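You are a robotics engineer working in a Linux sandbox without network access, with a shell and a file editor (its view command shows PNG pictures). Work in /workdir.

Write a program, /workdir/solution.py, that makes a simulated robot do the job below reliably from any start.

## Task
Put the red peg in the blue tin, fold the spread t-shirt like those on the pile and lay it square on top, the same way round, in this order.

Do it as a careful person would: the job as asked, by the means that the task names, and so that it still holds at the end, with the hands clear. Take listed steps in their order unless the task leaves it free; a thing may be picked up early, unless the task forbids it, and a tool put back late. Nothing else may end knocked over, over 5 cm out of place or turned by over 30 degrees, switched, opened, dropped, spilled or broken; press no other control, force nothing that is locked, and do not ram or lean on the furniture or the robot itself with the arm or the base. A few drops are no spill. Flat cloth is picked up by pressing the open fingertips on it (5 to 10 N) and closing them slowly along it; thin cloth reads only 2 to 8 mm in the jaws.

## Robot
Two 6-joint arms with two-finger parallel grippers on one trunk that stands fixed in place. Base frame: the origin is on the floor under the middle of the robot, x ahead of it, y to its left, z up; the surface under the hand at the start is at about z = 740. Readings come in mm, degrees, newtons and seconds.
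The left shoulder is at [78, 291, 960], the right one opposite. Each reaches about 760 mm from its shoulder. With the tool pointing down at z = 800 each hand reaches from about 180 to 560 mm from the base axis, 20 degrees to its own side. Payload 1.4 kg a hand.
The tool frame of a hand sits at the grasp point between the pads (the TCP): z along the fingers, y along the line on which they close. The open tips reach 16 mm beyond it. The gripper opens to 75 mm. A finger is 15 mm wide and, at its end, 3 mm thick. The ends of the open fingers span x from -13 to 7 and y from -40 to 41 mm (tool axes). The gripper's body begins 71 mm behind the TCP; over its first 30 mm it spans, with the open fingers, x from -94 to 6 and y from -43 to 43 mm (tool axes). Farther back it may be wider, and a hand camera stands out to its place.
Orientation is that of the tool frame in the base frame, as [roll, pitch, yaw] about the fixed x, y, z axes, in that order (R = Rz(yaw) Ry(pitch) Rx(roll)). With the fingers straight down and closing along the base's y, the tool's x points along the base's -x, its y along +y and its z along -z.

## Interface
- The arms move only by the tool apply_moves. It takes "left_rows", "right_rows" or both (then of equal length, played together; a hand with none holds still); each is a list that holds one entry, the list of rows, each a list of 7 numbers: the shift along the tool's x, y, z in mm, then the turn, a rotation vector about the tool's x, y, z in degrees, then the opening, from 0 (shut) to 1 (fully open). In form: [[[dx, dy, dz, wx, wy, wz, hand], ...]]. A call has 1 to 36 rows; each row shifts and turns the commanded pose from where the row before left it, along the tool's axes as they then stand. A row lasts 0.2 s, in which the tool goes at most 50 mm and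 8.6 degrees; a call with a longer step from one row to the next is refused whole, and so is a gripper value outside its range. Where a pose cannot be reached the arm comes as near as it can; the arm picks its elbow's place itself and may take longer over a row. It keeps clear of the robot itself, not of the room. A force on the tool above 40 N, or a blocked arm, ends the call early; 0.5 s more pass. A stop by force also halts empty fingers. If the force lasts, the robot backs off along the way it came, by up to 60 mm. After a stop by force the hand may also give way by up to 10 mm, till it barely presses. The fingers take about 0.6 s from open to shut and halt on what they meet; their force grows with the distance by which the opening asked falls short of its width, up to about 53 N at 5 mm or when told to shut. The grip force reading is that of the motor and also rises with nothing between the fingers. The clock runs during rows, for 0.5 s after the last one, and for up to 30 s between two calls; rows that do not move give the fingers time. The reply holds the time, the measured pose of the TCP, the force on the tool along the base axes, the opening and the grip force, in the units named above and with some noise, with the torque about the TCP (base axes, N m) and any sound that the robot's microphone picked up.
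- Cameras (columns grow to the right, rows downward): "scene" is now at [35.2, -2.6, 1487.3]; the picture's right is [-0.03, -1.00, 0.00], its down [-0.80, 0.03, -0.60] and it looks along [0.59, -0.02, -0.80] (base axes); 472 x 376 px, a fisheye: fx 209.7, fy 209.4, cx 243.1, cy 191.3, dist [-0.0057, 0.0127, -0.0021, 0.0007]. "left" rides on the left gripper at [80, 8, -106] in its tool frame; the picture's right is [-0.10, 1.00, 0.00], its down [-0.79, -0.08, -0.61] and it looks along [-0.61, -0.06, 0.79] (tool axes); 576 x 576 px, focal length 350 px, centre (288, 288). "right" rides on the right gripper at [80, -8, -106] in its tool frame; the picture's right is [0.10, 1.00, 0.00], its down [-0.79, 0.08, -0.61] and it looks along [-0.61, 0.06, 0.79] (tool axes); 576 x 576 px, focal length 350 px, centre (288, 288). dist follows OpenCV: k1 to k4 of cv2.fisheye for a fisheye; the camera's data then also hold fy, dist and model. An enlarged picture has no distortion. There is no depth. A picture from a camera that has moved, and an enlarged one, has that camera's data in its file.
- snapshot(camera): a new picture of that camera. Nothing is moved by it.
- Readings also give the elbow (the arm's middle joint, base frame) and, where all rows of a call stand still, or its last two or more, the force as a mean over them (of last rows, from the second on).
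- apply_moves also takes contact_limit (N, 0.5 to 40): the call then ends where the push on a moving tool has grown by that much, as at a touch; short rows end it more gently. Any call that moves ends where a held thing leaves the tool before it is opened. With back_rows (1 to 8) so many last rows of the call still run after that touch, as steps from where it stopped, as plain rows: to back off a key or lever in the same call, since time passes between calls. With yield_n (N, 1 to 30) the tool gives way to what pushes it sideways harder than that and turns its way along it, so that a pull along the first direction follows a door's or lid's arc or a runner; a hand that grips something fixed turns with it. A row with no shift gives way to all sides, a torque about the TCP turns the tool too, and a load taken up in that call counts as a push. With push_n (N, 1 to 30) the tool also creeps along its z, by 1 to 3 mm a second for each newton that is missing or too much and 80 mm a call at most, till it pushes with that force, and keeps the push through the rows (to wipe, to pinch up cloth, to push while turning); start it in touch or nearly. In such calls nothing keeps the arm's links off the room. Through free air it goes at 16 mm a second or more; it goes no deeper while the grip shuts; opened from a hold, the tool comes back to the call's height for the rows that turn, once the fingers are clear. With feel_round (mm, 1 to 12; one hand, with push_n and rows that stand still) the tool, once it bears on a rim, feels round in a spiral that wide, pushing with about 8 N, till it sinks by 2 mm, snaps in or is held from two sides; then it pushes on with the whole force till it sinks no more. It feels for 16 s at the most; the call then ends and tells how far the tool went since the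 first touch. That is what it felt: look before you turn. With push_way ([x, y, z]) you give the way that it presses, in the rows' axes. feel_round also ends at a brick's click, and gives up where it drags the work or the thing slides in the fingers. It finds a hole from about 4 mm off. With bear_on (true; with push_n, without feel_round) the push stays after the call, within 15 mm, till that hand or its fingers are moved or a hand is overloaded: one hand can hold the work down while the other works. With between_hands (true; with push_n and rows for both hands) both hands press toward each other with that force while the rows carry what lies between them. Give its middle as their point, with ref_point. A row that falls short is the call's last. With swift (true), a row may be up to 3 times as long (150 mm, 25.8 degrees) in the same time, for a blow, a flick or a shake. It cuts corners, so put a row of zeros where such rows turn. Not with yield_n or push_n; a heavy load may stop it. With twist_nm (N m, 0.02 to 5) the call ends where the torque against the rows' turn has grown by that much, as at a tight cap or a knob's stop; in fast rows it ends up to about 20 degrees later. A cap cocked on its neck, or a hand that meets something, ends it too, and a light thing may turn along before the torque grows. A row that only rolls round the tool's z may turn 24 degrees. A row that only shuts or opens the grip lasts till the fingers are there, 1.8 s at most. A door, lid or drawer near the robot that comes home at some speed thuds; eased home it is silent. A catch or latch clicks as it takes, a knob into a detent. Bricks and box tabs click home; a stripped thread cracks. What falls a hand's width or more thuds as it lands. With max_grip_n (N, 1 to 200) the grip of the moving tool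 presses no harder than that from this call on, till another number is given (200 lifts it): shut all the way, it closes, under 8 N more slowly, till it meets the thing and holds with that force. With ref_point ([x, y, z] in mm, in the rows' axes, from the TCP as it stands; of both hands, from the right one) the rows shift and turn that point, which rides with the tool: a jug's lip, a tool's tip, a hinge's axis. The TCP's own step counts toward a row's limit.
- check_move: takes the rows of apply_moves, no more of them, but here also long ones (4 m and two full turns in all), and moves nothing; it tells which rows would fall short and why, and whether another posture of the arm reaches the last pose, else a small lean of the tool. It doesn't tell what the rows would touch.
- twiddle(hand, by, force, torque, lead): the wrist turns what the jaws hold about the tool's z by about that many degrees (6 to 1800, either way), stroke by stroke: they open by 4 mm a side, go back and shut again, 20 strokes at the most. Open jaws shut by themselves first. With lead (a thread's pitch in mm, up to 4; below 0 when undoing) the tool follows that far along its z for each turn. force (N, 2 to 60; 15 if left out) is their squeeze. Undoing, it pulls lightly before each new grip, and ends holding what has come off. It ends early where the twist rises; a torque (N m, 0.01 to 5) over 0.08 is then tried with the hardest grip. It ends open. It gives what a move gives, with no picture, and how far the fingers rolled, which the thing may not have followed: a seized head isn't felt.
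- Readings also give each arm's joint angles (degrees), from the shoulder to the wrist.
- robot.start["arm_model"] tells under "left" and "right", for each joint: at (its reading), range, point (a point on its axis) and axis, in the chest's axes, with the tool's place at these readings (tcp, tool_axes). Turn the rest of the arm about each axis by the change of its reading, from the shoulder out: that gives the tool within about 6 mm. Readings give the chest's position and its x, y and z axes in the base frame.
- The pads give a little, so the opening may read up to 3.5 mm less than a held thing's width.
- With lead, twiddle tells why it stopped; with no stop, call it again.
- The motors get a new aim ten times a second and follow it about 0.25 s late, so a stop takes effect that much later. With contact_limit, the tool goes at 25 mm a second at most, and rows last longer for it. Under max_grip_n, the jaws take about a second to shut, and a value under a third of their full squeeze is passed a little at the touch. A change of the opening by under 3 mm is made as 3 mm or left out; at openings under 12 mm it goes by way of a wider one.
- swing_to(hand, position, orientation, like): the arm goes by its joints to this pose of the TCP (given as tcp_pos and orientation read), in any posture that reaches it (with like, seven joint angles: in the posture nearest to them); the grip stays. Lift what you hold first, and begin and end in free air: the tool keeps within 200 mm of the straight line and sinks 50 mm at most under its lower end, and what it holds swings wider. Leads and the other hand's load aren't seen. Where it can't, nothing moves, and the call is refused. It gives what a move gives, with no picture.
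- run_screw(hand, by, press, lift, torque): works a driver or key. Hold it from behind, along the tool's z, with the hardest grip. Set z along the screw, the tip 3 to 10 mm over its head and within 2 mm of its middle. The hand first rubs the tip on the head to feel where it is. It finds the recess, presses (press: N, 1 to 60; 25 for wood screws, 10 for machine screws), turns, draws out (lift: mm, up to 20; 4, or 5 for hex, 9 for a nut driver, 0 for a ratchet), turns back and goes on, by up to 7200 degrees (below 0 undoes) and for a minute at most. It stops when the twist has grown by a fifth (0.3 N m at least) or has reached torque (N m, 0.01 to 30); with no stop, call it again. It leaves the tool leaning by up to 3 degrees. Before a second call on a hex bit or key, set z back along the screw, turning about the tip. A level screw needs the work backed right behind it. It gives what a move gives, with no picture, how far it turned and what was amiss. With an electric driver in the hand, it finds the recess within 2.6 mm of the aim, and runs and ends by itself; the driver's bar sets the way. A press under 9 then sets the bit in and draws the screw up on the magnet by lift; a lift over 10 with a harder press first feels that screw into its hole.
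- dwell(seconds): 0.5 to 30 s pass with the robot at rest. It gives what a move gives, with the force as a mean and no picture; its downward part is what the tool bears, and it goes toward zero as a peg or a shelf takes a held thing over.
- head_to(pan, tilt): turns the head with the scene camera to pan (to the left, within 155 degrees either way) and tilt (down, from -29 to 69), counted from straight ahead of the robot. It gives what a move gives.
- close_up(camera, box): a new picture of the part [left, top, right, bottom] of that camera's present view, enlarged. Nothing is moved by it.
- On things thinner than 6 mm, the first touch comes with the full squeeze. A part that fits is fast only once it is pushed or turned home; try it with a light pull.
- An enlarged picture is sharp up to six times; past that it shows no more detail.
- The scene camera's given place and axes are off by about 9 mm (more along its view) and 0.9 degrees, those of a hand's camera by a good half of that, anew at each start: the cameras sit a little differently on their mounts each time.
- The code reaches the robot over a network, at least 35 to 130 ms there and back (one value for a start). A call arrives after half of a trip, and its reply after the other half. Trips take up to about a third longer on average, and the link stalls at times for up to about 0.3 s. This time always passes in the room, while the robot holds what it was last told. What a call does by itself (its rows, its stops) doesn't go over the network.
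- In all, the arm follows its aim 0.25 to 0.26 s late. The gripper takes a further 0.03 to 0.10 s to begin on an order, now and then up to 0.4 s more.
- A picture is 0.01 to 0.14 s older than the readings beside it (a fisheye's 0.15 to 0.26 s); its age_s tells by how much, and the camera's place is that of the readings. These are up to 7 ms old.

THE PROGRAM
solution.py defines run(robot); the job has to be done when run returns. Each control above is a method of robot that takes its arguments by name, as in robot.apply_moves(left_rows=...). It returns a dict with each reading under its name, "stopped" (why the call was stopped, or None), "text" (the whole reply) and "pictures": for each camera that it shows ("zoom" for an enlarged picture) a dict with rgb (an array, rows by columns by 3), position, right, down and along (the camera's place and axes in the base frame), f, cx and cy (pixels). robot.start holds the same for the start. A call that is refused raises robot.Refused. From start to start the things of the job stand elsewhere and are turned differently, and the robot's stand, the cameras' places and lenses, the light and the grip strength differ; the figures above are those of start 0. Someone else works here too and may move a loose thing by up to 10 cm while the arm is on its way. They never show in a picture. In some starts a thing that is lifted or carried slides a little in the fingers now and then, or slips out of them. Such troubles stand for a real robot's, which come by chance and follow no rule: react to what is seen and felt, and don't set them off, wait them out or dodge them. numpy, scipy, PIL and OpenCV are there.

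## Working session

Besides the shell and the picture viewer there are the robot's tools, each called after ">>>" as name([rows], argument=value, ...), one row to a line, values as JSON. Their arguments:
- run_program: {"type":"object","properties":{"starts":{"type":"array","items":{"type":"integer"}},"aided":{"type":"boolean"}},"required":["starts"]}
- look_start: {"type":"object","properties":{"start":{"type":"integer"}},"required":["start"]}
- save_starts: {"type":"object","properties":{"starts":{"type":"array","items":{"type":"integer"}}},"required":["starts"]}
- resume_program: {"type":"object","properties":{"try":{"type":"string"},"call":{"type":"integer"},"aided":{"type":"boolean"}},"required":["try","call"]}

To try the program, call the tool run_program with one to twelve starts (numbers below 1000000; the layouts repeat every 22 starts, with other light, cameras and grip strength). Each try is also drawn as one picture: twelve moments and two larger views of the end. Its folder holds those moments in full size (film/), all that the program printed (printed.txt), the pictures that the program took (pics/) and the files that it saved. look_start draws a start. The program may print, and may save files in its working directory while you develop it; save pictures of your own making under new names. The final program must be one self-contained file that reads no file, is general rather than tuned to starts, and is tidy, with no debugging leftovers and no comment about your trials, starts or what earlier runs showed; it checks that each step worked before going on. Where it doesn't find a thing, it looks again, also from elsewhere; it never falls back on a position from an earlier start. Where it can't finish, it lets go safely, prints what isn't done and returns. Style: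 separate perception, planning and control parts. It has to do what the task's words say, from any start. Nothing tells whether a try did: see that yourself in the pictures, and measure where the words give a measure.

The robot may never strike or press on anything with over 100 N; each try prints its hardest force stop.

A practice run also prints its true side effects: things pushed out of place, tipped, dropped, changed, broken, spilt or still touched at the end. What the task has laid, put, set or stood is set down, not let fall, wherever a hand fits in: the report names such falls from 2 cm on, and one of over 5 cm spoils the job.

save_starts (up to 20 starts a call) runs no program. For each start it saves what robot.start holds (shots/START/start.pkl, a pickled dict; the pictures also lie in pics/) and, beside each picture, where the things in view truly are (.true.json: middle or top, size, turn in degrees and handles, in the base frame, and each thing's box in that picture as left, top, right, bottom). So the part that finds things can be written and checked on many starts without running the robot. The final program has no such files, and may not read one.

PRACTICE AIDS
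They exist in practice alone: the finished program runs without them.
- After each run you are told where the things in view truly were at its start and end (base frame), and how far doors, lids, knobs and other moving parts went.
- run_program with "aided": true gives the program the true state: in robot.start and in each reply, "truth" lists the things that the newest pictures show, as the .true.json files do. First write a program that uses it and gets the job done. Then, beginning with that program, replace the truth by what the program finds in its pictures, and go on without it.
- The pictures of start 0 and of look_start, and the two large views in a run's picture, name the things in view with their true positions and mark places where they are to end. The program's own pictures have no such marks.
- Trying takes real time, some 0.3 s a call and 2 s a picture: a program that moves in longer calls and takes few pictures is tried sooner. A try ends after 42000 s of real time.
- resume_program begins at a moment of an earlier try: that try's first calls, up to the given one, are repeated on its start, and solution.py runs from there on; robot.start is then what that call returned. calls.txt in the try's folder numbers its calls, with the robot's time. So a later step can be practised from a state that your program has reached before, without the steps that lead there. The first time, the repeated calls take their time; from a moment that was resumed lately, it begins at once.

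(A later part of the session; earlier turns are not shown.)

```bash
cd /workdir; cat dev/src/30_planning.py
```

```text
# ======================================================================
# Planning
# ======================================================================

PITCHES, ROLLS = np.arange(-35.0, 56, 5), np.arange(-75.0, 76, 5)
# Balls round the parts of a hand behind its fingers: place from the fingertips, and radius.
HAND_BALLS = np.array([[77, 0, -122, 25], [-15, 25, -102, 25], [-15, -25, -102, 25],
                       [-75, 25, -102, 25], [-75, -25, -102, 25], [-47, 0, -170, 45.0]])
# The same for its lowest parts: the camera's underside and the open fingers.
LOW_BALLS = np.array([[77, 0, -122, 12], [-3, 36, -45, 16], [-3, -36, -45, 16],
                      [-3, 45, -80, 20], [-3, -45, -80, 20.0]])
LINK_RADII = np.array([42.0, 38, 44, 38, 38, 50, 60, 46, 42, 42])   # from the wrist to the shoulder
PLATFORM_X, PLATFORM_Z = 162.0, 895.0       # its front and its top
LEVEL = 0.5         # a give in roll that keeps both fingertips on the cloth

Room = namedtuple("Room", "table near_edge tin pile")   # the table and the pile as outlines
# The opening before the pinch, both hands' paths, and the rows at which they pause.
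Fold = namedtuple("Fold", "opening paths stops")


def excess(value):
    return np.maximum(value, 0) ** 2


def hand_balls(pose, parts=HAND_BALLS):
    return pose.tip[..., None, :] + parts[:, :3] @ inverse(pose.axes)


def platform_gap(pose):
    """How far a hand stays from the platform that carries the arms."""
    balls = hand_balls(pose)
    return np.min(np.maximum(balls[..., 0] - PLATFORM_X, balls[..., 2] - PLATFORM_Z) - HAND_BALLS[:, 3], -1)


def tin_gap(pose, tin):
    """How far a hand with open fingers stays from the tin."""
    balls = hand_balls(pose, LOW_BALLS)
    beside, over = norm(balls[..., :2] - tin.centre) - tin.radius, balls[..., 2] - TABLE_Z - tin.height
    return np.min(np.maximum(beside, over) - LOW_BALLS[:, 3], -1)


def arm_balls(arm, joints):
    """The middles of balls round a hand and its arm."""
    pose, pivots, hinges = arm.chain(joints)
    shoulder, elbow, knuckle, wrist = (pivots[..., i, None, :] for i in (1, 2, 3, 4))
    shares = np.arange(4)[:, None] / 4
    return np.concatenate([hand_balls(pose), wrist, wrist + 35 * hinges[..., 4, None, :],
                           knuckle + shares * (elbow - knuckle), elbow + shares * (shoulder - elbow)], -2)


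def arms_gap(first, second):
    """How far the balls round two arms stay from each other."""
    radii, gap = np.r_[HAND_BALLS[:, 3], LINK_RADII], np.inf
    first, second = np.float32(first), np.float32(second)
    for i, radius in enumerate(radii):
        offset = first - second[..., i, None, :]
        gap = np.minimum(gap, np.min(np.sqrt(np.einsum("...i,...i", offset, offset)) - radii, -1) - radius)
    return gap


def lean_costs(arm, tips, yaws, pitch=(10, 25), roll=(0, 40), floor=TABLE_Z, other=None, tin=None):
    """How awkward each lean of the hand is at each place.

    Pitch and roll each hold the wished angle and the give round it; other holds the
    balls round the other arm at each place, where that comes close.
    """
    def column(value):
        return np.broadcast_to(value, len(tips))[:, None, None]

    leans = hand_axes(0, PITCHES[:, None], ROLLS)
    pose = Pose(tips[:, None, None], turn(column(yaws)[..., None] * UP) @ leans)
    joints, margin = arm.solve(pose)
    lowest = np.min(hand_balls(Pose(np.zeros(3), leans))[..., 2] - HAND_BALLS[:, 3], -1)
    close = 0 if other is None else excess((35 - arms_gap(arm_balls(arm, joints), other[:, None, None])) / 6)
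    if tin is not None:
        close = close + excess((12 - tin_gap(pose, tin)) / 7)
    return (((PITCHES[:, None] - column(pitch[0])) / column(pitch[1])) ** 2 + close
            + ((ROLLS - column(roll[0])) / column(roll[1])) ** 2
            + excess((9 - margin) / 2) + excess((22 - platform_gap(pose)) / 4)
            + excess((column(floor) + 25 - column(tips[:, 2]) - lowest) / 4))


def strain(arm, tips, yaws, **wishes):
    """How awkward each of these places is at its best lean."""
    return lean_costs(arm, tips, yaws, **wishes).min((1, 2))


def paired_strain(arms, ways):
    """The same for both hands at once, the right arm keeping clear of the left."""
    left = ways["left"]
    costs = lean_costs(arms["left"], **left).reshape(len(left["tips"]), -1)
    i, j = np.divmod(costs.argmin(1), len(ROLLS))
    joints = arms["left"].solve(Pose(left["tips"], hand_axes(left["yaws"], PITCHES[i], ROLLS[j])))[0]
    return costs.min(1) + strain(arms["right"], other=arm_balls(arms["left"], joints), **ways["right"])


def hand_path(arm, tips, yaws, stiffness=(0.03, 0.004), **wishes):
    """Poses along the places that stay in reach and change their lean gently."""
    costs = lean_costs(arm, tips, yaws, **wishes)
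    pitch_step = stiffness[0] * (PITCHES[:, None] - PITCHES) ** 2
    roll_step = stiffness[1] * (ROLLS[:, None] - ROLLS) ** 2
    for i in range(len(costs) - 2, -1, -1):
        ahead = np.min(costs[i + 1][None] + pitch_step[..., None], 1)
        costs[i] += np.min(ahead[:, None] + roll_step, 2)
    leans, step = [], 0
    for cost in costs:
        i, j = np.unravel_index(np.argmin(cost + step), cost.shape)
        leans.append((PITCHES[i], ROLLS[j]))
        step = pitch_step[i][:, None] + roll_step[j]
    leans = np.array(leans)
    smooth = np.r_[leans[:1], gaussian_filter1d(leans, 1.0, axis=0, mode="nearest")[1:-1], leans[1:][-1:]]
    margins = [arm.solve(Pose(tips, hand_axes(yaws, *option.T)))[1] for option in (smooth, leans)]
    leans = np.where((margins[0] < np.minimum(margins[1], 4))[:, None], leans, smooth)
    return Pose(tips, hand_axes(yaws, *leans.T))


def paired_paths(arms, ways):
    """Paths of both hands that keep the arms apart; a way holds the arguments of hand_path."""
    paths, other = {}, None
    for hand in ("left", "right", "left"):
        paths[hand] = hand_path(arms[hand], other=other, **ways[hand])
        other = arm_balls(arms[hand], arms[hand].solve(paths[hand])[0])
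    return paths


def part(path, index):
    return Pose(path.tip[index], path.axes[index])


def hand_pose(arm, tip, yaw, **wishes):
    return part(hand_path(arm, np.array([tip], float), np.array([yaw], float), **wishes), 0)


def raised(pose, by):
    return pose._replace(tip=pose.tip + by * UP)


def above(arm, pose, by):
    """The pose raised, and leaned outward as far as the arm needs there."""
    leans = turn(np.arange(0, 60, 4.0)[:, None] * toward(arm.bearing(pose.tip) - 90))
    options = Pose(np.stack([pose.tip + by * UP] * len(leans)), leans @ pose.axes)
    return part(options, np.argmax(np.minimum(arm.solve(options)[1], 3)))


def lookout(arm, point, distance):
    """A pose from which the hand's camera looks down on a point steeply and clear of the fingers."""
    pitch, nearer = (a.ravel() for a in np.meshgrid(np.arange(-20, 50, 5.0), np.arange(0, 100, 20.0)))
    axes = hand_axes(arm.bearing(point), pitch)
    sight = (distance - nearer)[:, None] * unit(np.array([-0.3, 0, 1]))
    options = Pose(point - apply(axes, HAND_BALLS[0, :3] + sight), axes)
    cost = (pitch / 20 + nearer / 50 + excess((6 - arm.solve(options)[1]) / 2)
            + excess((25 - platform_gap(options)) / 5))
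    return part(options, np.argmin(cost))


def park_pose(arm):
    """Beside the arm's base, where it hides little of the table."""
    base = arm.pivots[0]
    heading, yaw = (10.0, 0.0) if base[1] > 0 else (-68.0, -30.0)
    return Pose(at_height(base + 215 * toward(heading), 955), hand_axes(yaw))


def survey_poses(arm, shirt, spread, shot, count=12):
    """Varied poses from which a hand's camera sees the shirt's edge run two ways."""
    random = np.random.default_rng(0)
    side, tries = np.sign(arm.pivots[0, 1]), 1500
    tips = spread.point(random.uniform(-30, shirt.length, tries),
                        side * random.uniform(-0.6, 1.0, tries) * shirt.half_span,
                        random.choice([825.0, 825.0, 880.0, 950.0], tries))
    bearing = arm.bearing(tips)
    lean = turn(random.uniform(0, 35, (tries, 1)) * toward(bearing - 90))
    poses = Pose(tips, lean @ hand_axes(bearing + random.uniform(-105, 105, tries)))
    joints, margin = arm.solve(poses)
    edge, normals = spread.point(*shirt.outline.points[::2].T), shirt.outline.normals[::2]
    own = (edge - (tips + poses.axes @ shot.origin)[:, None]) @ poses.axes @ shot.axes
    x, y = own[..., 0] / own[..., 2], own[..., 1] / own[..., 2]
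    seen = (own[..., 2] > 0) & (own[..., 2] < 380) & (abs(x) < 0.75) & (y > -0.75) & (y < 0.1)
    variety = np.linalg.eigvalsh(np.einsum("pe,ei,ej->pij", 1.0 * seen, normals, normals))[:, 0]
    good = np.flatnonzero((margin > 8) & (variety > 9) & (tips[:, 0] > 240) & (platform_gap(poses) > 45))
    if not len(good):
        raise Trouble("a hand's camera cannot be brought over the shirt's edge")
    joints = joints[good] / [12, 10, 18, 12, 12, 40]
    chosen = [0]
    while len(chosen) < min(count, len(good)):
        chosen.append(np.argmax(norm(joints[:, None] - joints[chosen]).min(1)))
    return [part(poses, good[i]) for i in sorted(chosen, key=lambda i: joints[i, 5])]


def placements(xs, ys, headings):
    """A stack of frames with all these origins and headings."""
    x, y, heading = (a.ravel() for a in np.meshgrid(xs, ys, headings))
    return Frame(np.c_[x, y], heading)


def some(frames, index):
    return Frame(frames.origin[index], frames.heading[index])


def spread_out(frames, local):
    """Local points (u, v) in each frame of a stack."""
    return Frame(frames.origin[:, None], frames.heading[:, None]).point(*np.asarray(local).T)


def eased(rows):
    """Shares from just over 0 to 1 that start and end slowly."""
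    shares = np.arange(1, rows + 1) / rows
    return 0.4 * shares + 0.6 * np.sin(np.pi / 2 * shares) ** 2


def within_roll(arm, tips, yaws, most=100.0):
    """The yaws, or the nearest ones to which the wrist turns."""
    bearing = arm.bearing(tips)
    return bearing + np.clip(yaws - bearing, -most, most)


def between(first, second, shares, pivot):
    """Frames on the way from one to the other, on which the point pivot up u goes straight."""
    start, end = first.moved(pivot).origin, second.moved(pivot).origin
    shares = np.asarray(shares, float)
    return Frame(start + shares[..., None] * (end - start),
                 first.heading + shares * (second.heading - first.heading)).moved(-pivot)


def plan_peg(arm, peg, tin):
    """Poses for taking the peg and for setting it down, with the same lean so it stays level."""
    yaw = arm.bearing(peg.frame.origin) + (peg.frame.heading - arm.bearing(peg.frame.origin) + 90) % 180 - 90
    tips = np.array([at_height(peg.frame.origin, TABLE_Z + 4), at_height(tin.centre, TABLE_Z + 9)])
    tips = np.r_[tips[:1], tips + 90 * UP, tips[1:]]
    yaws = np.repeat([yaw, arm.bearing(tin.centre)], 2)
    path = hand_path(arm, tips, yaws, stiffness=(1, 1), roll=(0, 3))
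    return part(path, 0), part(path, 3)


def lift_and_carry(start, end, top, pivot):
    """Frames and heights in which a pinched line rises till the cloth hangs, and goes to the end."""
    rising = np.r_[0, eased(int(top / 19))]
    way = norm(end.moved(pivot).origin - start.moved(pivot).origin)
    going = eased(int(max(abs(end.heading - start.heading) / 7, way / 25, 4)))
    return between(start, end, np.r_[0 * rising, going], pivot), top * np.r_[rising, 1 + 0 * going]


class HalfFold:
    """The hem goes under the chest.

    The hands pinch both sides of the shirt at half its length and lift it till the halves
    hang together. They lay it down collar first, so the chest comes to lie on top.
    """

    OPENING = 36.0      # of the fingers before the pinch
    INSET = 16.0        # of the pinches from the cloth's edge
    STRETCH = 10.0      # by which the hands aim farther apart than the cloth allows
    BEND = 20.0         # the length of cloth that the fold takes up
    RUN_UP = 12.0
    RELEASE = 14.0      # the fingertips' height when they let go
    DRIFT = np.array([-4.0, 6.0])       # (u, v) by which the cloth ends off the hands' aim
    SIDES = {"left": 1, "right": -1}

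    def __init__(self, arms, shirt, length, tin):
        self.arms, self.length, self.tin = arms, length, tin
        self.reach = shirt.half_width - self.INSET
        self.pinches = {hand: (shirt.length - length, side * self.reach)
                        for hand, side in self.SIDES.items()}
        # (u, height) of the fingertips over the place where the doubled shirt will lie
        self.laying = resample([[length + self.RUN_UP, length + 5, 0],
                                [22, self.RELEASE + 16, 0], [0, self.RELEASE, 0]], 22.0)[:, :2]

    def lay_strain(self, pieces):
        total = 0
        for hand, side in self.SIDES.items():
            for u, height in self.laying[[0, -1]]:
                tips = pieces.point(u, side * self.reach, TABLE_Z + height)
                yaws = within_roll(self.arms[hand], tips, pieces.heading - 90 * side)
                total += strain(self.arms[hand], tips, yaws, pitch=(15, 40), roll=(side * 20, 60))
        return total

    def plan(self, spread, piece):
        """From the pinches on the shirt in the frame spread, until it lies doubled in the frame piece."""
        line, piece = spread.moved(self.pinches["left"][0]), piece.moved(*-self.DRIFT)
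        carried, height = lift_and_carry(line, piece.moved(self.laying[0, 0]), self.laying[0, 1], 0)
        headings = np.r_[carried.heading, np.full(len(self.laying) + 1, piece.heading)]
        ways = {}
        for hand, side in self.SIDES.items():
            v = side * (self.reach + self.STRETCH / 2)
            tips = np.r_[carried.point(0, v, CLOTH_Z + height),
                         piece.point(self.laying[:, 0], v, TABLE_Z + self.laying[:, 1])]
            tips[:6] += np.linspace(1, 0, 6)[:, None] * (spread.point(*self.pinches[hand]) - tips[0])
            # One more row, left out below, keeps room for the hand to leave the cloth.
            tips = np.r_[tips, piece.point([-25], v, tips[-1, 2] + 50)]
            wish = side * np.r_[0 * height, np.linspace(10, 35, len(self.laying)), 35]
            ways[hand] = dict(tips=tips, yaws=within_roll(self.arms[hand], tips, headings - 90 * side),
                              pitch=(15, 30), roll=(wish, np.r_[LEVEL, np.full(len(tips) - 1, 40)]),
                              stiffness=(0.08, 0.004), tin=self.tin)
        paths = {hand: part(path, np.s_[:-1]) for hand, path in paired_paths(self.arms, ways).items()}
        return Fold(self.OPENING, paths, len(height) + np.array([0, 4]))


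class SideFold:
    """Both sides of the doubled shirt go under in one go, right on the pile.

    The hands pinch both ends of the left fold line and lift the shirt. They lay its right
    side down, turn back, and lay the chest over it and over the left side, which hangs ahead.
    """

    OPENING = 52.0      # wide enough to gather all layers
    INSET = {"left": 20.0, "right": 28.0}       # of the pinches from the cloth's ends
    OFFSET = {"left": 4.0, "right": 6.0}        # of the pinches, to the left of the fold line
    PLEAT = {"left": 13.0, "right": 29.0}       # how far inside the left fold the fingertips end
    PITCH = {"left": 25.0, "right": 5.0}
    BEYOND = {"left": 1.0, "right": 9.0}        # how far past the pile's right edge the hands turn back
    TRAILING = 49.0     # their height there, less the width of the chest that they still have to lay
    # (row, shift toward the collar) of the hands as they lay it: drawn aslant, its lower end trails straight
    SKEW = ((3, -20.0), (11, 10.0), (13, 10.0), (22, 0.0))
    STRETCH = 8.0       # by which the hands aim farther apart than the cloth allows
    RELEASE = 18.0      # the fingertips' height when they let go
    SPRING = 2.0        # by which the cloth moves toward the collar as they do
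    LEAN, LAST_LEAN = 35.0, 50.0

    def __init__(self, arms, shirt, length, width, tin):
        self.arms, self.half, self.tin = arms, width / 2, tin
        self.hanging = shirt.half_span + 35
        far_end = min(length - shirt.shoulder_drop(self.half), shirt.length - length - HalfFold.BEND)
        self.pinches = {hand: (u, self.half + self.OFFSET[hand]) for hand, u in (
            ("left", self.INSET["left"]), ("right", far_end - self.INSET["right"]))}
        # A long loose end beyond the right pinch flares out, so that hand ends farther in.
        flare = {"left": 0, "right": 0.5 * max(length - self.pinches["right"][0] - 60, 0)}
        self.ends = {hand: self.half - self.PLEAT[hand] - flare[hand] for hand in HANDS}

    def laying(self, hand, wider=0.0):
        """(v, height) of the fingertips over the pile, for a right fold so much farther out.

        They come down till the whole right side touches, and draw it along, so that it trails
        flat. Where they leave it sets the right fold.
        """
        end, out = self.ends[hand], -self.half - self.BEYOND[hand] - 1.3 * wider
        height = self.half + end + self.TRAILING + 0.4 * wider
        bends = {0: (out + 217, self.hanging + end), 7: (out + 71, height + 6), 11: (out, height),
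                 13: (out + 16, height - 56), 23: (end - 18, self.RELEASE + 22), 24: (end, self.RELEASE)}
        return np.stack([np.interp(np.arange(25), list(bends), values) for values in zip(*bends.values())], 1)

    def pinch_strain(self, pieces, top):
        tin = self.tin._replace(radius=self.tin.radius + 17)    # the shirt never lands quite as planned
        floors = {"left": TABLE_Z, "right": top - 20}           # the right hand leans over the pile
        return paired_strain(self.arms, {
            hand: dict(tips=pieces.point(u, v + 10), yaws=pieces.heading, tin=tin, floor=floors[hand],
                       pitch=(self.PITCH[hand], 30), roll=(0, LEVEL))
            for hand, (u, v) in self.pinches.items()})

    def lay_strain(self, piles, top):
        def way(hand, row):
            v, height = self.laying(hand, wider=8)[row]       # with reach to spare
            return dict(tips=piles.point(self.pinches[hand][0], v, top + height), yaws=piles.heading,
                        floor=top - 20, pitch=(self.PITCH[hand], 35), roll=(-self.LEAN / 2, 70))

        return sum(paired_strain(self.arms, {hand: way(hand, row) for hand in HANDS}) for row in (0, 11, -1))

    def plan(self, piece, target, top, wider):
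        """From the pinches on the shirt in the frame piece, until it lies in the frame target."""
        near, far = (at[0] for at in self.pinches.values())
        target = target.moved(-self.SPRING)
        first = self.laying("right")[0]
        carried, height = lift_and_carry(piece.moved(0, self.half), target.moved(0, first[0]),
                                         top + first[1] - CLOTH_Z, (near + far) / 2)
        ways = {}
        for hand, u in (("left", near - self.STRETCH / 2), ("right", far + self.STRETCH / 2)):
            v, over = self.laying(hand, wider[hand]).T
            skew = np.interp(np.arange(len(v)), *zip(*self.SKEW))
            tips = np.r_[carried.point(u, 0, CLOTH_Z + height), target.point(u + skew, v, top + over)]
            tips[:6] += np.linspace(1, 0, 6)[:, None] * (piece.point(*self.pinches[hand]) - tips[0])
            last = len(height)
            tips[last - 4:last] += np.linspace(0.25, 1, 4)[:, None] * (tips[last] - tips[last - 1])
            wish = -self.LEAN * np.r_[0 * height, np.linspace(0.3, 1, len(v))]
            ways[hand] = dict(tips=tips, yaws=np.r_[carried.heading, np.full(len(v), target.heading)],
                              pitch=(self.PITCH[hand], 25), stiffness=(0.08, 0.004), tin=self.tin,
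                              roll=(wish, np.r_[LEVEL, np.full(len(tips) - 1, 40)]),
                              floor=np.where(np.arange(len(tips)) < last * (hand == "left"), TABLE_Z, top - 20))
        return Fold(self.OPENING, paired_paths(self.arms, ways), len(height) + np.array([0, 3, 6, 13, 22]))

    def leaning_over(self, pose, target):
        """The path on which the right hand tips its pleat of cloth over to the left."""
        goal = hand_pose(self.arms["right"], pose.tip, target.heading, floor=pose.tip[2] - 40,
                         pitch=(self.PITCH["right"], 25), roll=(-self.LAST_LEAN, 10))
        shares = np.linspace(0, 1, 9)[1:, None]
        return Pose(pose.tip + 0 * shares, turn(shares * turn_vector(goal.axes @ pose.axes.T)) @ pose.axes)


def plan_pats(arm, pile):
    """Poses in which the open fingertips press the folds of a shirt on this pile flat."""
    middle, side = pile.frame.moved(pile.length / 2), pile.width / 2 - 21
    tips = middle.point([-55, -55, 45, 45], side * np.array([-1, 1, 1, -1]), pile.top + 8)
    return [hand_pose(arm, tip, middle.heading + 90, pitch=(0, 15), roll=(0, LEVEL), floor=pile.top)
            for tip in tips]


def depth_in(slab, frames, points):
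    """How deep sets of points reach into a slab that lies in each of these frames."""
    offset = points[..., None, :, :2] - frames.moved(slab.length / 2).origin[:, None]
    u, v = (abs(dot(offset, toward(frames.heading + a)[:, None, :2])) for a in (0, 90))
    return np.max(np.minimum(slab.length / 2 - u, slab.width / 2 - v), -1)


def advanced(frames, along, across, angle):
    """Frames after an arc with this chord and this turn in radians."""
    half = np.degrees(angle) / 2
    return frames.moved(0 * half, 0 * half, half).moved(along, across, half)


def arc_between(start, end):
    angle = wrap(end.heading - start.heading)
    along, across = (dot(end.origin - start.origin, toward(start.heading + angle / 2 + a)[..., :2])
                     for a in (0, 90))
    return along, across, np.radians(angle)


class Shove:
    """Strokes of the shut fingertips against the pile's sides that slide it over the table.

    A stroke drives the pile across itself. It can slant only a little, but it steers by
    meeting the pile off its middle, so a few strokes reach any place, as a car is parked.
    Frames lie at the pile's middle.
    """

    SPIN_RADIUS = 84.0      # how far from the pile's middle its friction acts
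    SLANT = 0.17            # more, and the fingers slip along the side
    RUN_UP = 38.0
    HEIGHT = 9.0            # of the fingertips over the table
    LEAN = {1: 18.0, -1: 27.0}      # by the way of the stroke: 1 to the left, -1 to the right

    def __init__(self, arm, slab, near_edge):
        self.arm, self.end, self.half = arm, slab.length / 2, slab.width / 2
        self.farthest, self.nearest = self.end - 40, near_edge + self.end - 10
        self.contact = {1: self.half, -1: self.half - 4}    # how far out the fingers meet the pile

    def turn_of(self, place, along, across):
        return (place * across + np.sign(across) * self.half * along) / self.SPIN_RADIUS ** 2

    def nearest_stroke(self, along, across, angle):
        """The fingers' place along the side, and the arc that a stroke can give, for a wished arc."""
        across = np.copysign(np.maximum(abs(across), 0.1), across)
        along = np.clip(along, -self.SLANT * abs(across), self.SLANT * abs(across))
        place = (angle - self.turn_of(0, along, across)) * self.SPIN_RADIUS ** 2 / across
        return np.clip(place, -self.farthest, self.farthest), along, across

    def error(self, start, goal):
        """About how far the pile's corners are from their places."""
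        along, across, angle = arc_between(start, goal)
        return np.hypot(along, abs(across) + self.end * abs(angle))

    def first_stroke(self, start, goal, way, tolerance):
        """The first of the best three strokes or fewer; none goes past the goal along the way."""
        place, slant, across = (a.ravel() for a in np.meshgrid(
            np.linspace(-1, 1, 11) * self.farthest, [-self.SLANT, 0, self.SLANT],
            np.outer([-1, 1], [10, 20, 32, 45, 60, 80, 100, 125])))
        options = np.c_[np.zeros(3), [place, slant * abs(across), across]]
        options = options[:, abs(self.turn_of(*options)) < 0.55]
        arcs = options[1], options[2], self.turn_of(*options)

        def effort(place, along, across):
            return (across != 0) * (1 + (across / 150) ** 2 + (self.turn_of(place, along, across) / 0.5) ** 2)

        def trespass(frames):
            return (excess(way * (frames.origin[..., 1] - goal.origin[1]) / 8 - 1)
                    + excess((self.nearest - frames.origin[..., 0]) / 8))

        first = advanced(start, *arcs)
        second = advanced(Frame(first.origin[:, None], first.heading[:, None]), *arcs)
        along, across, angle = arc_between(second, goal)
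        last = self.nearest_stroke(along, across, angle)
        missed = np.hypot(along - last[1], self.end * (angle - self.turn_of(*last)))
        cost = ((effort(*options) + trespass(first))[:, None] + effort(*options) + trespass(second)
                + effort(*last) + (across / 75) ** 2 + 2 * (missed / tolerance) ** 2)
        i, j = np.unravel_index(np.argmin(cost), cost.shape)
        return options[:, i or j] if i or j else np.array([part[0, 0] for part in last])

    def path(self, start, place, along, across):
        """The hand's path for a stroke, run-up and retreat included, and where it leaves the pile."""
        side = int(np.sign(across))
        shares = np.r_[0, 0, 0, 0, eased(int(abs(across) / 11) + 2), 1]
        frames = advanced(start, *np.outer([along, across, self.turn_of(place, along, across)], shares))
        out = np.full(len(shares), self.contact[side])
        out[:4] = out[0] + np.array([1, 0.55, 0.2, 0]) * (self.half + self.RUN_UP - out[0])
        out[-1] += 25
        tips = frames.point(place, -side * out, TABLE_Z + self.HEIGHT)
        return hand_path(self.arm, tips, frames.heading, stiffness=(0.3, 0.3), pitch=(5, 25),
                         roll=(side * self.LEAN[side], 6), floor=TABLE_Z - 10), some(frames, -1)

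    def learn(self, across, expected, found):
        """Take it that the fingers met the pile about as much too late as it fell short."""
        side = int(np.sign(across))
        self.contact[side] -= 0.6 * np.clip(side * arc_between(found, expected)[1], -15, 15)


def plan_places(half_fold, side_fold, shirt, spread, pile, room):
    """Where the doubled shirt and the pile should lie for the side fold."""
    length, outline = half_fold.length, shirt.doubled(half_fold.length)
    rim = outline.points[::10]
    body = np.clip(rim, [0, -shirt.half_width], [length, shirt.half_width])
    piles = placements(room.near_edge + np.arange(120, 271, 20), np.arange(-350, -199, 25),
                       np.arange(-45, 6, 10.0))
    along, across, angle = arc_between(pile.frame.moved(pile.length / 2), piles)
    piles = piles.moved(-pile.length / 2)
    corners = spread_out(piles, pile.frame.local(slab_corners(pile)))
    pile_cost = (excess((room.table.distance(corners).max(1) - 5) / 15) + (across / 400) ** 2
                 + (2.2 * along / np.maximum(abs(across), 100)) ** 2 + angle ** 2)
    keep = pile_cost < pile_cost.min() + 3
    piles, pile_cost = some(piles, keep), pile_cost[keep]
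    pieces = placements(room.near_edge + np.arange(135, 290, 25), np.arange(-100, 101, 25),
                        np.arange(-100, -49, 10.0)).moved(-length / 2)
    rims, bodies = spread_out(pieces, rim), spread_out(pieces, body)
    tin = np.stack([dot(room.tin.centre - pieces.origin, toward(pieces.heading + a)[:, :2])
                    for a in (0, 90)], 1)
    piece_cost = (excess((room.tin.radius + 30 - outline.distance(tin)) / 10)
                  + excess((15 - room.pile.distance(rims).min(1)) / 25)
                  + excess((room.table.distance(bodies).max(1) - 5) / 10)
                  + ((pieces.heading - spread.heading) / 90) ** 2)
    keep = piece_cost < piece_cost.min() + 4
    pieces, rims, bodies = some(pieces, keep), rims[keep], bodies[keep]
    cost = ((piece_cost[keep] + half_fold.lay_strain(pieces) + side_fold.pinch_strain(pieces, pile.top))[:, None]
            + pile_cost + side_fold.lay_strain(piles, pile.top)
            + excess((depth_in(pile, piles, rims) + 10) / 40)
            + excess((depth_in(pile, piles, bodies) + 20) / 10))
    i, j = np.unravel_index(np.argmin(cost), cost.shape)
    note("parts", piece_cost[keep][i], half_fold.lay_strain(some(pieces, [i])), side_fold.pinch_strain(some(pieces, [i]), pile.top), pile_cost[j], side_fold.lay_strain(some(piles, [j]), pile.top), depth_in(pile, piles, rims)[i, j], depth_in(pile, piles, bodies)[i, j], room.near_edge, room.tin.centre)
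    note("places", some(pieces, i).moved(length / 2), some(piles, j).moved(pile.length / 2), cost.min(), cost.shape)
    return some(pieces, i), some(piles, j)
```

```bash
cd /workdir; cat dev/src/40_control.py
```

```text
# ======================================================================
# Control
# ======================================================================

# The least that the jaws read with a pleat of the spread shirt, and with one of both hem and chest.
ONE_LAYER = {"left": 1.0, "right": 1.0}
ALL_LAYERS = {"left": 3.2, "right": 3.9}


class Rig:
    """Moves the hands along paths of true poses, making up for the joints' errors."""

    # How far a joint trails its command: so many degrees, and more for each N m of load.
    DRAG = np.array([0.2, 0.1, 0.1, 0.7, 0.35, 1.4])
    DRAG_PER_LOAD = np.array([0.0, 0.12, 0.12, 0.6, 0.0, 0.0])

    def __init__(self, robot):
        self.robot, self.reading = robot, robot.start
        self.arms = {hand: Arm(robot.start, hand) for hand in HANDS}
        self.aim = {hand: self.joints(hand) for hand in HANDS}      # true joint angles
        self.command = {hand: self.arms[hand].pose(self.aim[hand]) for hand in HANDS}
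        self.sense = {hand: np.zeros(6) for hand in HANDS}          # of each joint's last motion
        self.opening = {hand: min(self.gap(hand), FULL_OPENING) for hand in HANDS}

    def call(self, name, **arguments):
        try:
            reply = getattr(self.robot, name)(**arguments)
        except self.robot.Refused as refusal:
            raise Trouble(f"the robot refused {name}: {refusal}") from refusal
        if "left_tcp_pos" in reply:
            self.reading = reply
        return reply

    def joints(self, hand):
        return np.array(self.reading[hand + "_joint angles"], float)[Arm.USED]

    def true_joints(self, hand):
        return self.joints(hand) + self.arms[hand].error(self.joints(hand))

    def pose(self, hand):
        return self.arms[hand].pose(self.true_joints(hand))

    def aimed(self, hand):
        return self.arms[hand].pose(self.aim[hand])

    def held_up(self, hand):
        """How far the fingertips stand above their aim."""
        return self.pose(hand).tip[2] - self.aimed(hand).tip[2]

    def gap(self, hand):
        return self.reading[hand + "_finger_gap"]

    def anchor(self, hand, pose=None):
        """Send a free hand to an absolute pose, after which its command is known exactly."""
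        arm = self.arms[hand]
        aim = self.aim[hand] if pose is None else arm.solve(pose)[0]
        joints = aim - arm.error(aim)
        command = arm.pose(joints)
        self.call("swing_to", hand=hand, like=np.insert(joints, 2, 0).tolist(),
                  position=(command.tip - command.axes @ FINGERTIPS).tolist(),
                  orientation=Rotation.from_matrix(command.axes).as_euler("xyz", degrees=True).tolist())
        self.sense[hand] = np.clip((joints - self.joints(hand)) / self.drag(hand, aim), -1, 1)
        self.aim[hand], self.command[hand] = aim, command

    def drag(self, hand, joints):
        return self.DRAG + self.DRAG_PER_LOAD * abs(self.arms[hand].loads(joints))

    def commands(self, hand, aims):
        """The joint commands that bring an arm to these true angles, one after the other."""
        arm, sense, senses = self.arms[hand], self.sense[hand], []
        for step in np.diff(aims, axis=0, prepend=self.aim[hand][None]):
            sense = np.clip(sense + step / 0.25, -1, 1)
            senses.append(sense)
        joints = aims - arm.error(aims) + np.array(senses) * self.drag(hand, aims)
        return np.clip(joints, arm.limits[:, 0], arm.limits[:, 1]), sense

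    def rows(self, aims, openings):
        """Rows for joint paths of equal length, split where a step would be too long."""
        paths, senses, pieces = {}, {}, 1
        for hand, path in aims.items():
            joints, senses[hand] = self.commands(hand, path)
            joints = np.r_[[self.arms[hand].solve(self.command[hand])[0]], joints]
            pose = self.arms[hand].pose(joints)
            shift = norm(np.diff(pose.tip, axis=0))
            twist = norm(turn_vector(inverse(pose.axes[:-1]) @ pose.axes[1:]))
            pieces = np.maximum(pieces, np.ceil(np.maximum(shift / 45, twist / 8.2))).astype(int)
            paths[hand] = np.c_[joints, np.r_[self.opening[hand], openings[hand]]]
        marks = np.concatenate([i + np.arange(1, n + 1) / n for i, n in enumerate(pieces)])
        rows, ends = {}, {}
        for hand, path in paths.items():
            path = np.stack([np.interp(marks, np.arange(len(path)), c) for c in path.T], 1)
            pose, last = self.arms[hand].pose(path[:, :6]), self.command[hand]
            axes = np.r_[[last.axes], pose.axes]
            centres = np.r_[[last.tip], pose.tip] - axes @ FINGERTIPS
            back = inverse(axes[:-1])
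            rows[hand] = np.c_[apply(back, np.diff(centres, axis=0)), turn_vector(back @ axes[1:]),
                               np.clip(path[:, 6] / FULL_OPENING, 0, 1)]
            ends[hand] = Pose(pose.tip[-1], pose.axes[-1]), senses[hand]
        return rows, ends

    def play(self, aims, opening=None, **options):
        """Run the arms through true joint angles, a row each; opening in mm, one or one a row."""
        count = len(next(iter(aims.values())))
        openings = {hand: np.broadcast_to(self.opening[hand] if opening is None else opening, count)
                    for hand in aims}
        rows, ends = self.rows(aims, openings)
        for first in range(0, len(next(iter(rows.values()))), 36):
            reply = self.call("apply_moves", **options, **{
                hand + "_rows": [part[first:first + 36].tolist()] for hand, part in rows.items()})
            short = [line for line in reply["text"].splitlines() if "out of reach" in line]
            if reply["stopped"] or short:
                for hand in aims:
                    self.aim[hand] = self.true_joints(hand)
                    self.command[hand] = self.arms[hand].pose(self.joints(hand))
                reason = reply["stopped"] or short[0]
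                raise (Slip if "left the tool" in reason else Trouble)("a move ended early: " + reason)
        for hand in aims:
            self.command[hand], self.sense[hand] = ends[hand]
            self.aim[hand], self.opening[hand] = aims[hand][-1], openings[hand][-1]

    def solve(self, paths):
        aims = {}
        for hand, path in paths.items():
            aims[hand], margin = self.arms[hand].reach(path)
            if np.min(margin) < -5:
                raise Trouble(f"the {hand} hand cannot reach where it should go")
        return aims

    def follow(self, paths, opening=None, **options):
        self.play(self.solve(paths), opening, **options)

    def shift(self, offsets, rows, opening=None, **options):
        """Move hands straight by these offsets in so many rows."""
        shares = np.arange(1, rows + 1)[:, None] / rows
        poses = {hand: self.aimed(hand) for hand in offsets}
        self.follow({hand: Pose(pose.tip + shares * offsets[hand], np.stack([pose.axes] * rows))
                     for hand, pose in poses.items()}, opening, **options)

    def travel(self, goals, opening=None, rows=2, **options):
        """Move hands to poses in so many rows or more, never lower than the start or the goal."""
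        ends = self.solve(goals)
        rows = max(rows, *(int(np.ceil(abs(end - self.aim[hand]).max() / 6)) for hand, end in ends.items()))
        shares = np.arange(1, rows + 1)[:, None] / rows
        aims = {}
        for hand, end in ends.items():
            path = self.arms[hand].pose(self.aim[hand] + shares * (end - self.aim[hand]))
            floor = min(self.aimed(hand).tip[2], goals[hand].tip[2])
            aims[hand] = self.arms[hand].solve(path._replace(
                tip=at_height(path.tip, np.maximum(path.tip[:, 2], floor))))[0]
        self.play(aims, opening, **options)

    def settle(self, hands, tolerance=2.0):
        """Nudge free hands until their fingertips are over the places aimed at."""
        goals = {hand: self.aim[hand] for hand in hands}
        nudges = {hand: np.zeros(6) for hand in hands}
        for _ in range(3):
            off = [hand for hand in hands
                   if norm((self.pose(hand).tip - self.arms[hand].pose(goals[hand]).tip)[:2]) > tolerance]
            if not off:
                break
            for hand in off:
                nudges[hand] += 0.8 * (goals[hand] - self.true_joints(hand))
            self.play({hand: (goals[hand] + nudges[hand])[None] for hand in off})


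class Hands:
    """The moves by which the hands come to their work, hold cloth and leave it."""

    HOVER = 25.0            # the fingertips' height over a place before they go down on it
    PRESS_DEPTH = 11.0      # aiming so far under the cloth presses on it with 5 to 10 N

    def __init__(self, rig):
        self.rig, self.arms = rig, rig.arms

    def park(self, *hands):
        self.rig.travel({hand: park_pose(self.arms[hand]) for hand in hands or HANDS})

    def withdraw(self, hands=HANDS):
        """Lift hands clear and park them afresh, wherever a move has left them."""
        rig = self.rig
        for hand in hands:
            with suppress(Trouble):
                if rig.aimed(hand).tip[2] < PLATFORM_Z:
                    rig.travel({hand: above(self.arms[hand], rig.aimed(hand), 85)}, rows=3)
        for hand in hands:
            with suppress(Trouble):
                self.park(hand)
            rig.anchor(hand, park_pose(self.arms[hand]))

    def lower(self, hand, pose, height):
        """Come down on a pose from so high; tells how far something holds the hand up."""
        self.rig.travel({hand: raised(pose, height)})
        self.rig.settle([hand])
        self.rig.shift({hand: -height * UP}, 4)
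        return self.rig.held_up(hand)

    def hover(self, paths, opening):
        """Bring the open fingertips just over the starts of these paths, one hand after the other."""
        starts = {hand: part(path, 0) for hand, path in paths.items()}
        for hand in sorted(starts, reverse=True):
            self.rig.travel({hand: above(self.arms[hand], starts[hand], 65)}, opening, max_grip_n=200)
        self.rig.travel({hand: above(self.arms[hand], pose, self.HOVER) for hand, pose in starts.items()})
        self.rig.settle(list(paths))

    def press(self, paths, depth):
        self.rig.travel({hand: raised(part(path, 0), -depth) for hand, path in paths.items()}, rows=3)
        note("pressed", {hand: (self.rig.pose(hand).tip - self.rig.aimed(hand).tip, self.rig.reading[hand + "_contact_force"][2]) for hand in paths})

    def gather(self, paths, opening, depth):
        """Close the pressing fingertips slowly, and lift the cloth as far as the paths' third rows."""
        closing = np.r_[np.arange(opening - 9, 0, -9), np.zeros(4)]
        moves = {hand: part(path, np.r_[np.zeros(len(closing), int), 1, 2]) for hand, path in paths.items()}
        for move in moves.values():
            move.tip[:-2, 2] -= depth + np.linspace(0.3, 2.1, len(closing))
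        self.rig.follow(moves, np.r_[closing, 0, 0])
        note("pinched", {hand: (self.rig.pose(hand).tip - self.rig.aimed(hand).tip, self.rig.gap(hand)) for hand in paths})

    def pinch(self, fold, wanted_gaps):
        """Pinch the cloth. A hand that gets too little smooths its pleat out and presses harder."""
        paths = fold.paths
        for attempt in range(3):
            depth = self.PRESS_DEPTH + 3 * attempt
            if attempt:
                self.press(paths, depth)
                self.rig.shift({hand: 0 * UP for hand in paths}, 6, np.linspace(0, fold.opening, 7)[1:])
                self.press(paths, -self.HOVER)
            self.press(paths, depth)
            try:
                self.gather(paths, fold.opening, depth)
            except Slip:        # a pleat may lose touch with the pads as it buckles up
                note("SLIP in gather", [self.rig.gap(hand) for hand in HANDS])
                self.gather(paths, 0, depth)
            paths = {hand: fold.paths[hand] for hand in self.lacking(wanted_gaps) if hand in paths}
            if not paths:
                return
        raise Trouble("the fingers do not get enough of the cloth")

    def lacking(self, wanted_gaps):
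        """The hands whose jaws read less than they should."""
        return [hand for hand in HANDS if self.rig.gap(hand) < wanted_gaps[hand]]

    @contextmanager
    def holding(self, fold, wanted_gaps):
        """Pinch the cloth for a fold; if anything goes wrong while it is held, lay it back."""
        try:
            self.pinch(fold, wanted_gaps)
            yield
        except MISHAPS:
            with suppress(Trouble):
                self.go_back(fold, 0)
            self.let_go(HANDS)
            raise

    def carry(self, fold, start=3):
        """Follow a fold's paths from this row on; at each stop make up for how far the hands stray."""
        trims = {hand: np.zeros((2, 3)) for hand in HANDS}
        for first, last in zip((start, *fold.stops), (*fold.stops, None)):
            if self.lacking(ONE_LAYER):
                raise Trouble("the cloth has left the fingers")
            moves = {hand: part(path, np.s_[first:last]) for hand, path in fold.paths.items()}
            ramp = np.minimum(np.arange(1, len(moves["left"].tip) + 1) / 2, 1)[:, None]
            self.rig.follow({hand: move._replace(tip=move.tip + trims[hand][0] + ramp * trims[hand][1])
                             for hand, move in moves.items()})
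            line = unit(moves["right"].tip[-1] - moves["left"].tip[-1])
            for hand, move in moves.items():
                stray = np.clip(move.tip[-1] - self.rig.pose(hand).tip, -12, 12)
                trims[hand] = np.array([trims[hand].sum(0), 0.8 * (stray - line * dot(stray, line))])
            note("carried", {hand: (self.rig.pose(hand).tip - move.tip[-1], self.rig.gap(hand)) for hand, move in moves.items()})

    def go_back(self, fold, row):
        """Go back along a fold's paths as far as this row."""
        now = np.argmin(sum(norm(path.tip - self.rig.aimed(hand).tip) for hand, path in fold.paths.items()))
        self.rig.follow({hand: part(path, np.r_[now:row:-1, row]) for hand, path in fold.paths.items()})

    def let_go(self, hands, away=0 * UP):
        """Open the fingers a little, draw them out of the cloth, ending so far aside, and park."""
        self.rig.shift({hand: 1.2 * UP for hand in hands}, 3, 20)
        moves, shares = {}, np.array([[0.3], [0.65], [1.0]])
        for hand in hands:
            pose = self.rig.aimed(hand)
            tips = pose.tip + shares * (away - 30 * pose.axes[:, 2]) + shares ** 2 * 25 * UP
            moves[hand] = Pose(tips, np.stack([pose.axes] * len(tips)))
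        try:
            self.rig.follow(moves)
            self.park(*hands)
        except Trouble:
            note("TROUBLE in let_go")
            self.withdraw(hands)

    def pat(self, hand, poses):
        """Press lightly on one place after the other, straight down, and park."""
        for pose in poses:
            over = {hand: above(self.arms[hand], pose, 65)}
            self.rig.travel(over, FULL_OPENING)
            self.rig.travel({hand: pose}, rows=4)
            note("press", self.rig.reading["right_contact_force"][2], self.rig.held_up(hand))
            self.rig.travel(over, rows=3)
        self.park(hand)

    def stroke(self, hand, path):
        """Come down beside the pile with shut fingers, feel for the table, push along the path and park."""
        rig, arm, start = self.rig, self.arms[hand], part(path, 0)
        rig.travel({hand: above(arm, start, 85)}, 0)
        rig.travel({hand: start._replace(tip=at_height(start.tip, TABLE_Z + 15))}, rows=4)
        rig.shift({hand: -16 * UP}, 4)
        felt = rig.pose(hand).tip[2] - TABLE_Z
        note("beside", felt)
        if felt > 15:
            raise Trouble("the fingers met something beside the pile")
        path = raised(path, felt)
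        rig.follow({hand: path})
        rig.travel({hand: above(arm, part(path, -1), 85)}, rows=3)
        self.park(hand)


class Eyes:
    """Takes pictures and places their cameras where the calibration found them."""

    def __init__(self, rig):
        self.rig = rig
        self.scene_error = np.zeros(6)
        self.shifts = {hand: np.zeros(3) for hand in HANDS}
        self.mounts = {hand: np.eye(3) for hand in HANDS}
        self.fisheye = None

    def aim_head(self, pan, tilt):
        self.rig.call("head_to", pan=pan, tilt=tilt)
        self.fisheye = self.rig.call("snapshot", camera="scene")["pictures"]["scene"]

    def scene(self, points, margin=8):
        """An enlarged view of the part of the scene that holds these points."""
        pixels = fisheye_pixels(self.fisheye, points)
        middle, half = (pixels.max(0) + pixels.min(0)) / 2, np.ptp(pixels, axis=0).max() / 2 + margin
        size = np.array(self.fisheye["rgb"].shape[1::-1])
        box = np.r_[np.clip(middle - max(half, 30), 0, size), np.clip(middle + max(half, 30), 0, size)]
        reply = self.rig.call("close_up", camera="scene", box=box.astype(int).tolist())
        return self.corrected(View(reply["pictures"]["zoom"]))

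    def corrected(self, view):
        view.origin = view.origin + self.scene_error[:3]
        view.axes = turn(self.scene_error[3:]) @ view.axes
        return view

    def shot(self, hand):
        """A hand's picture with its camera as given."""
        view = View(self.rig.call("snapshot", camera=hand)["pictures"][hand])
        joints = self.rig.joints(hand)
        read = self.rig.arms[hand].pose(joints)
        return Shot(joints, (view.origin - read.tip) @ read.axes, read.axes.T @ view.axes, view)

    def hand(self, hand):
        shot, pose = self.shot(hand), self.rig.pose(hand)
        axes = pose.axes @ self.mounts[hand]
        shot.view.origin = pose.tip + axes @ (shot.origin + self.shifts[hand])
        shot.view.axes = axes @ shot.axes
        return shot.view
```

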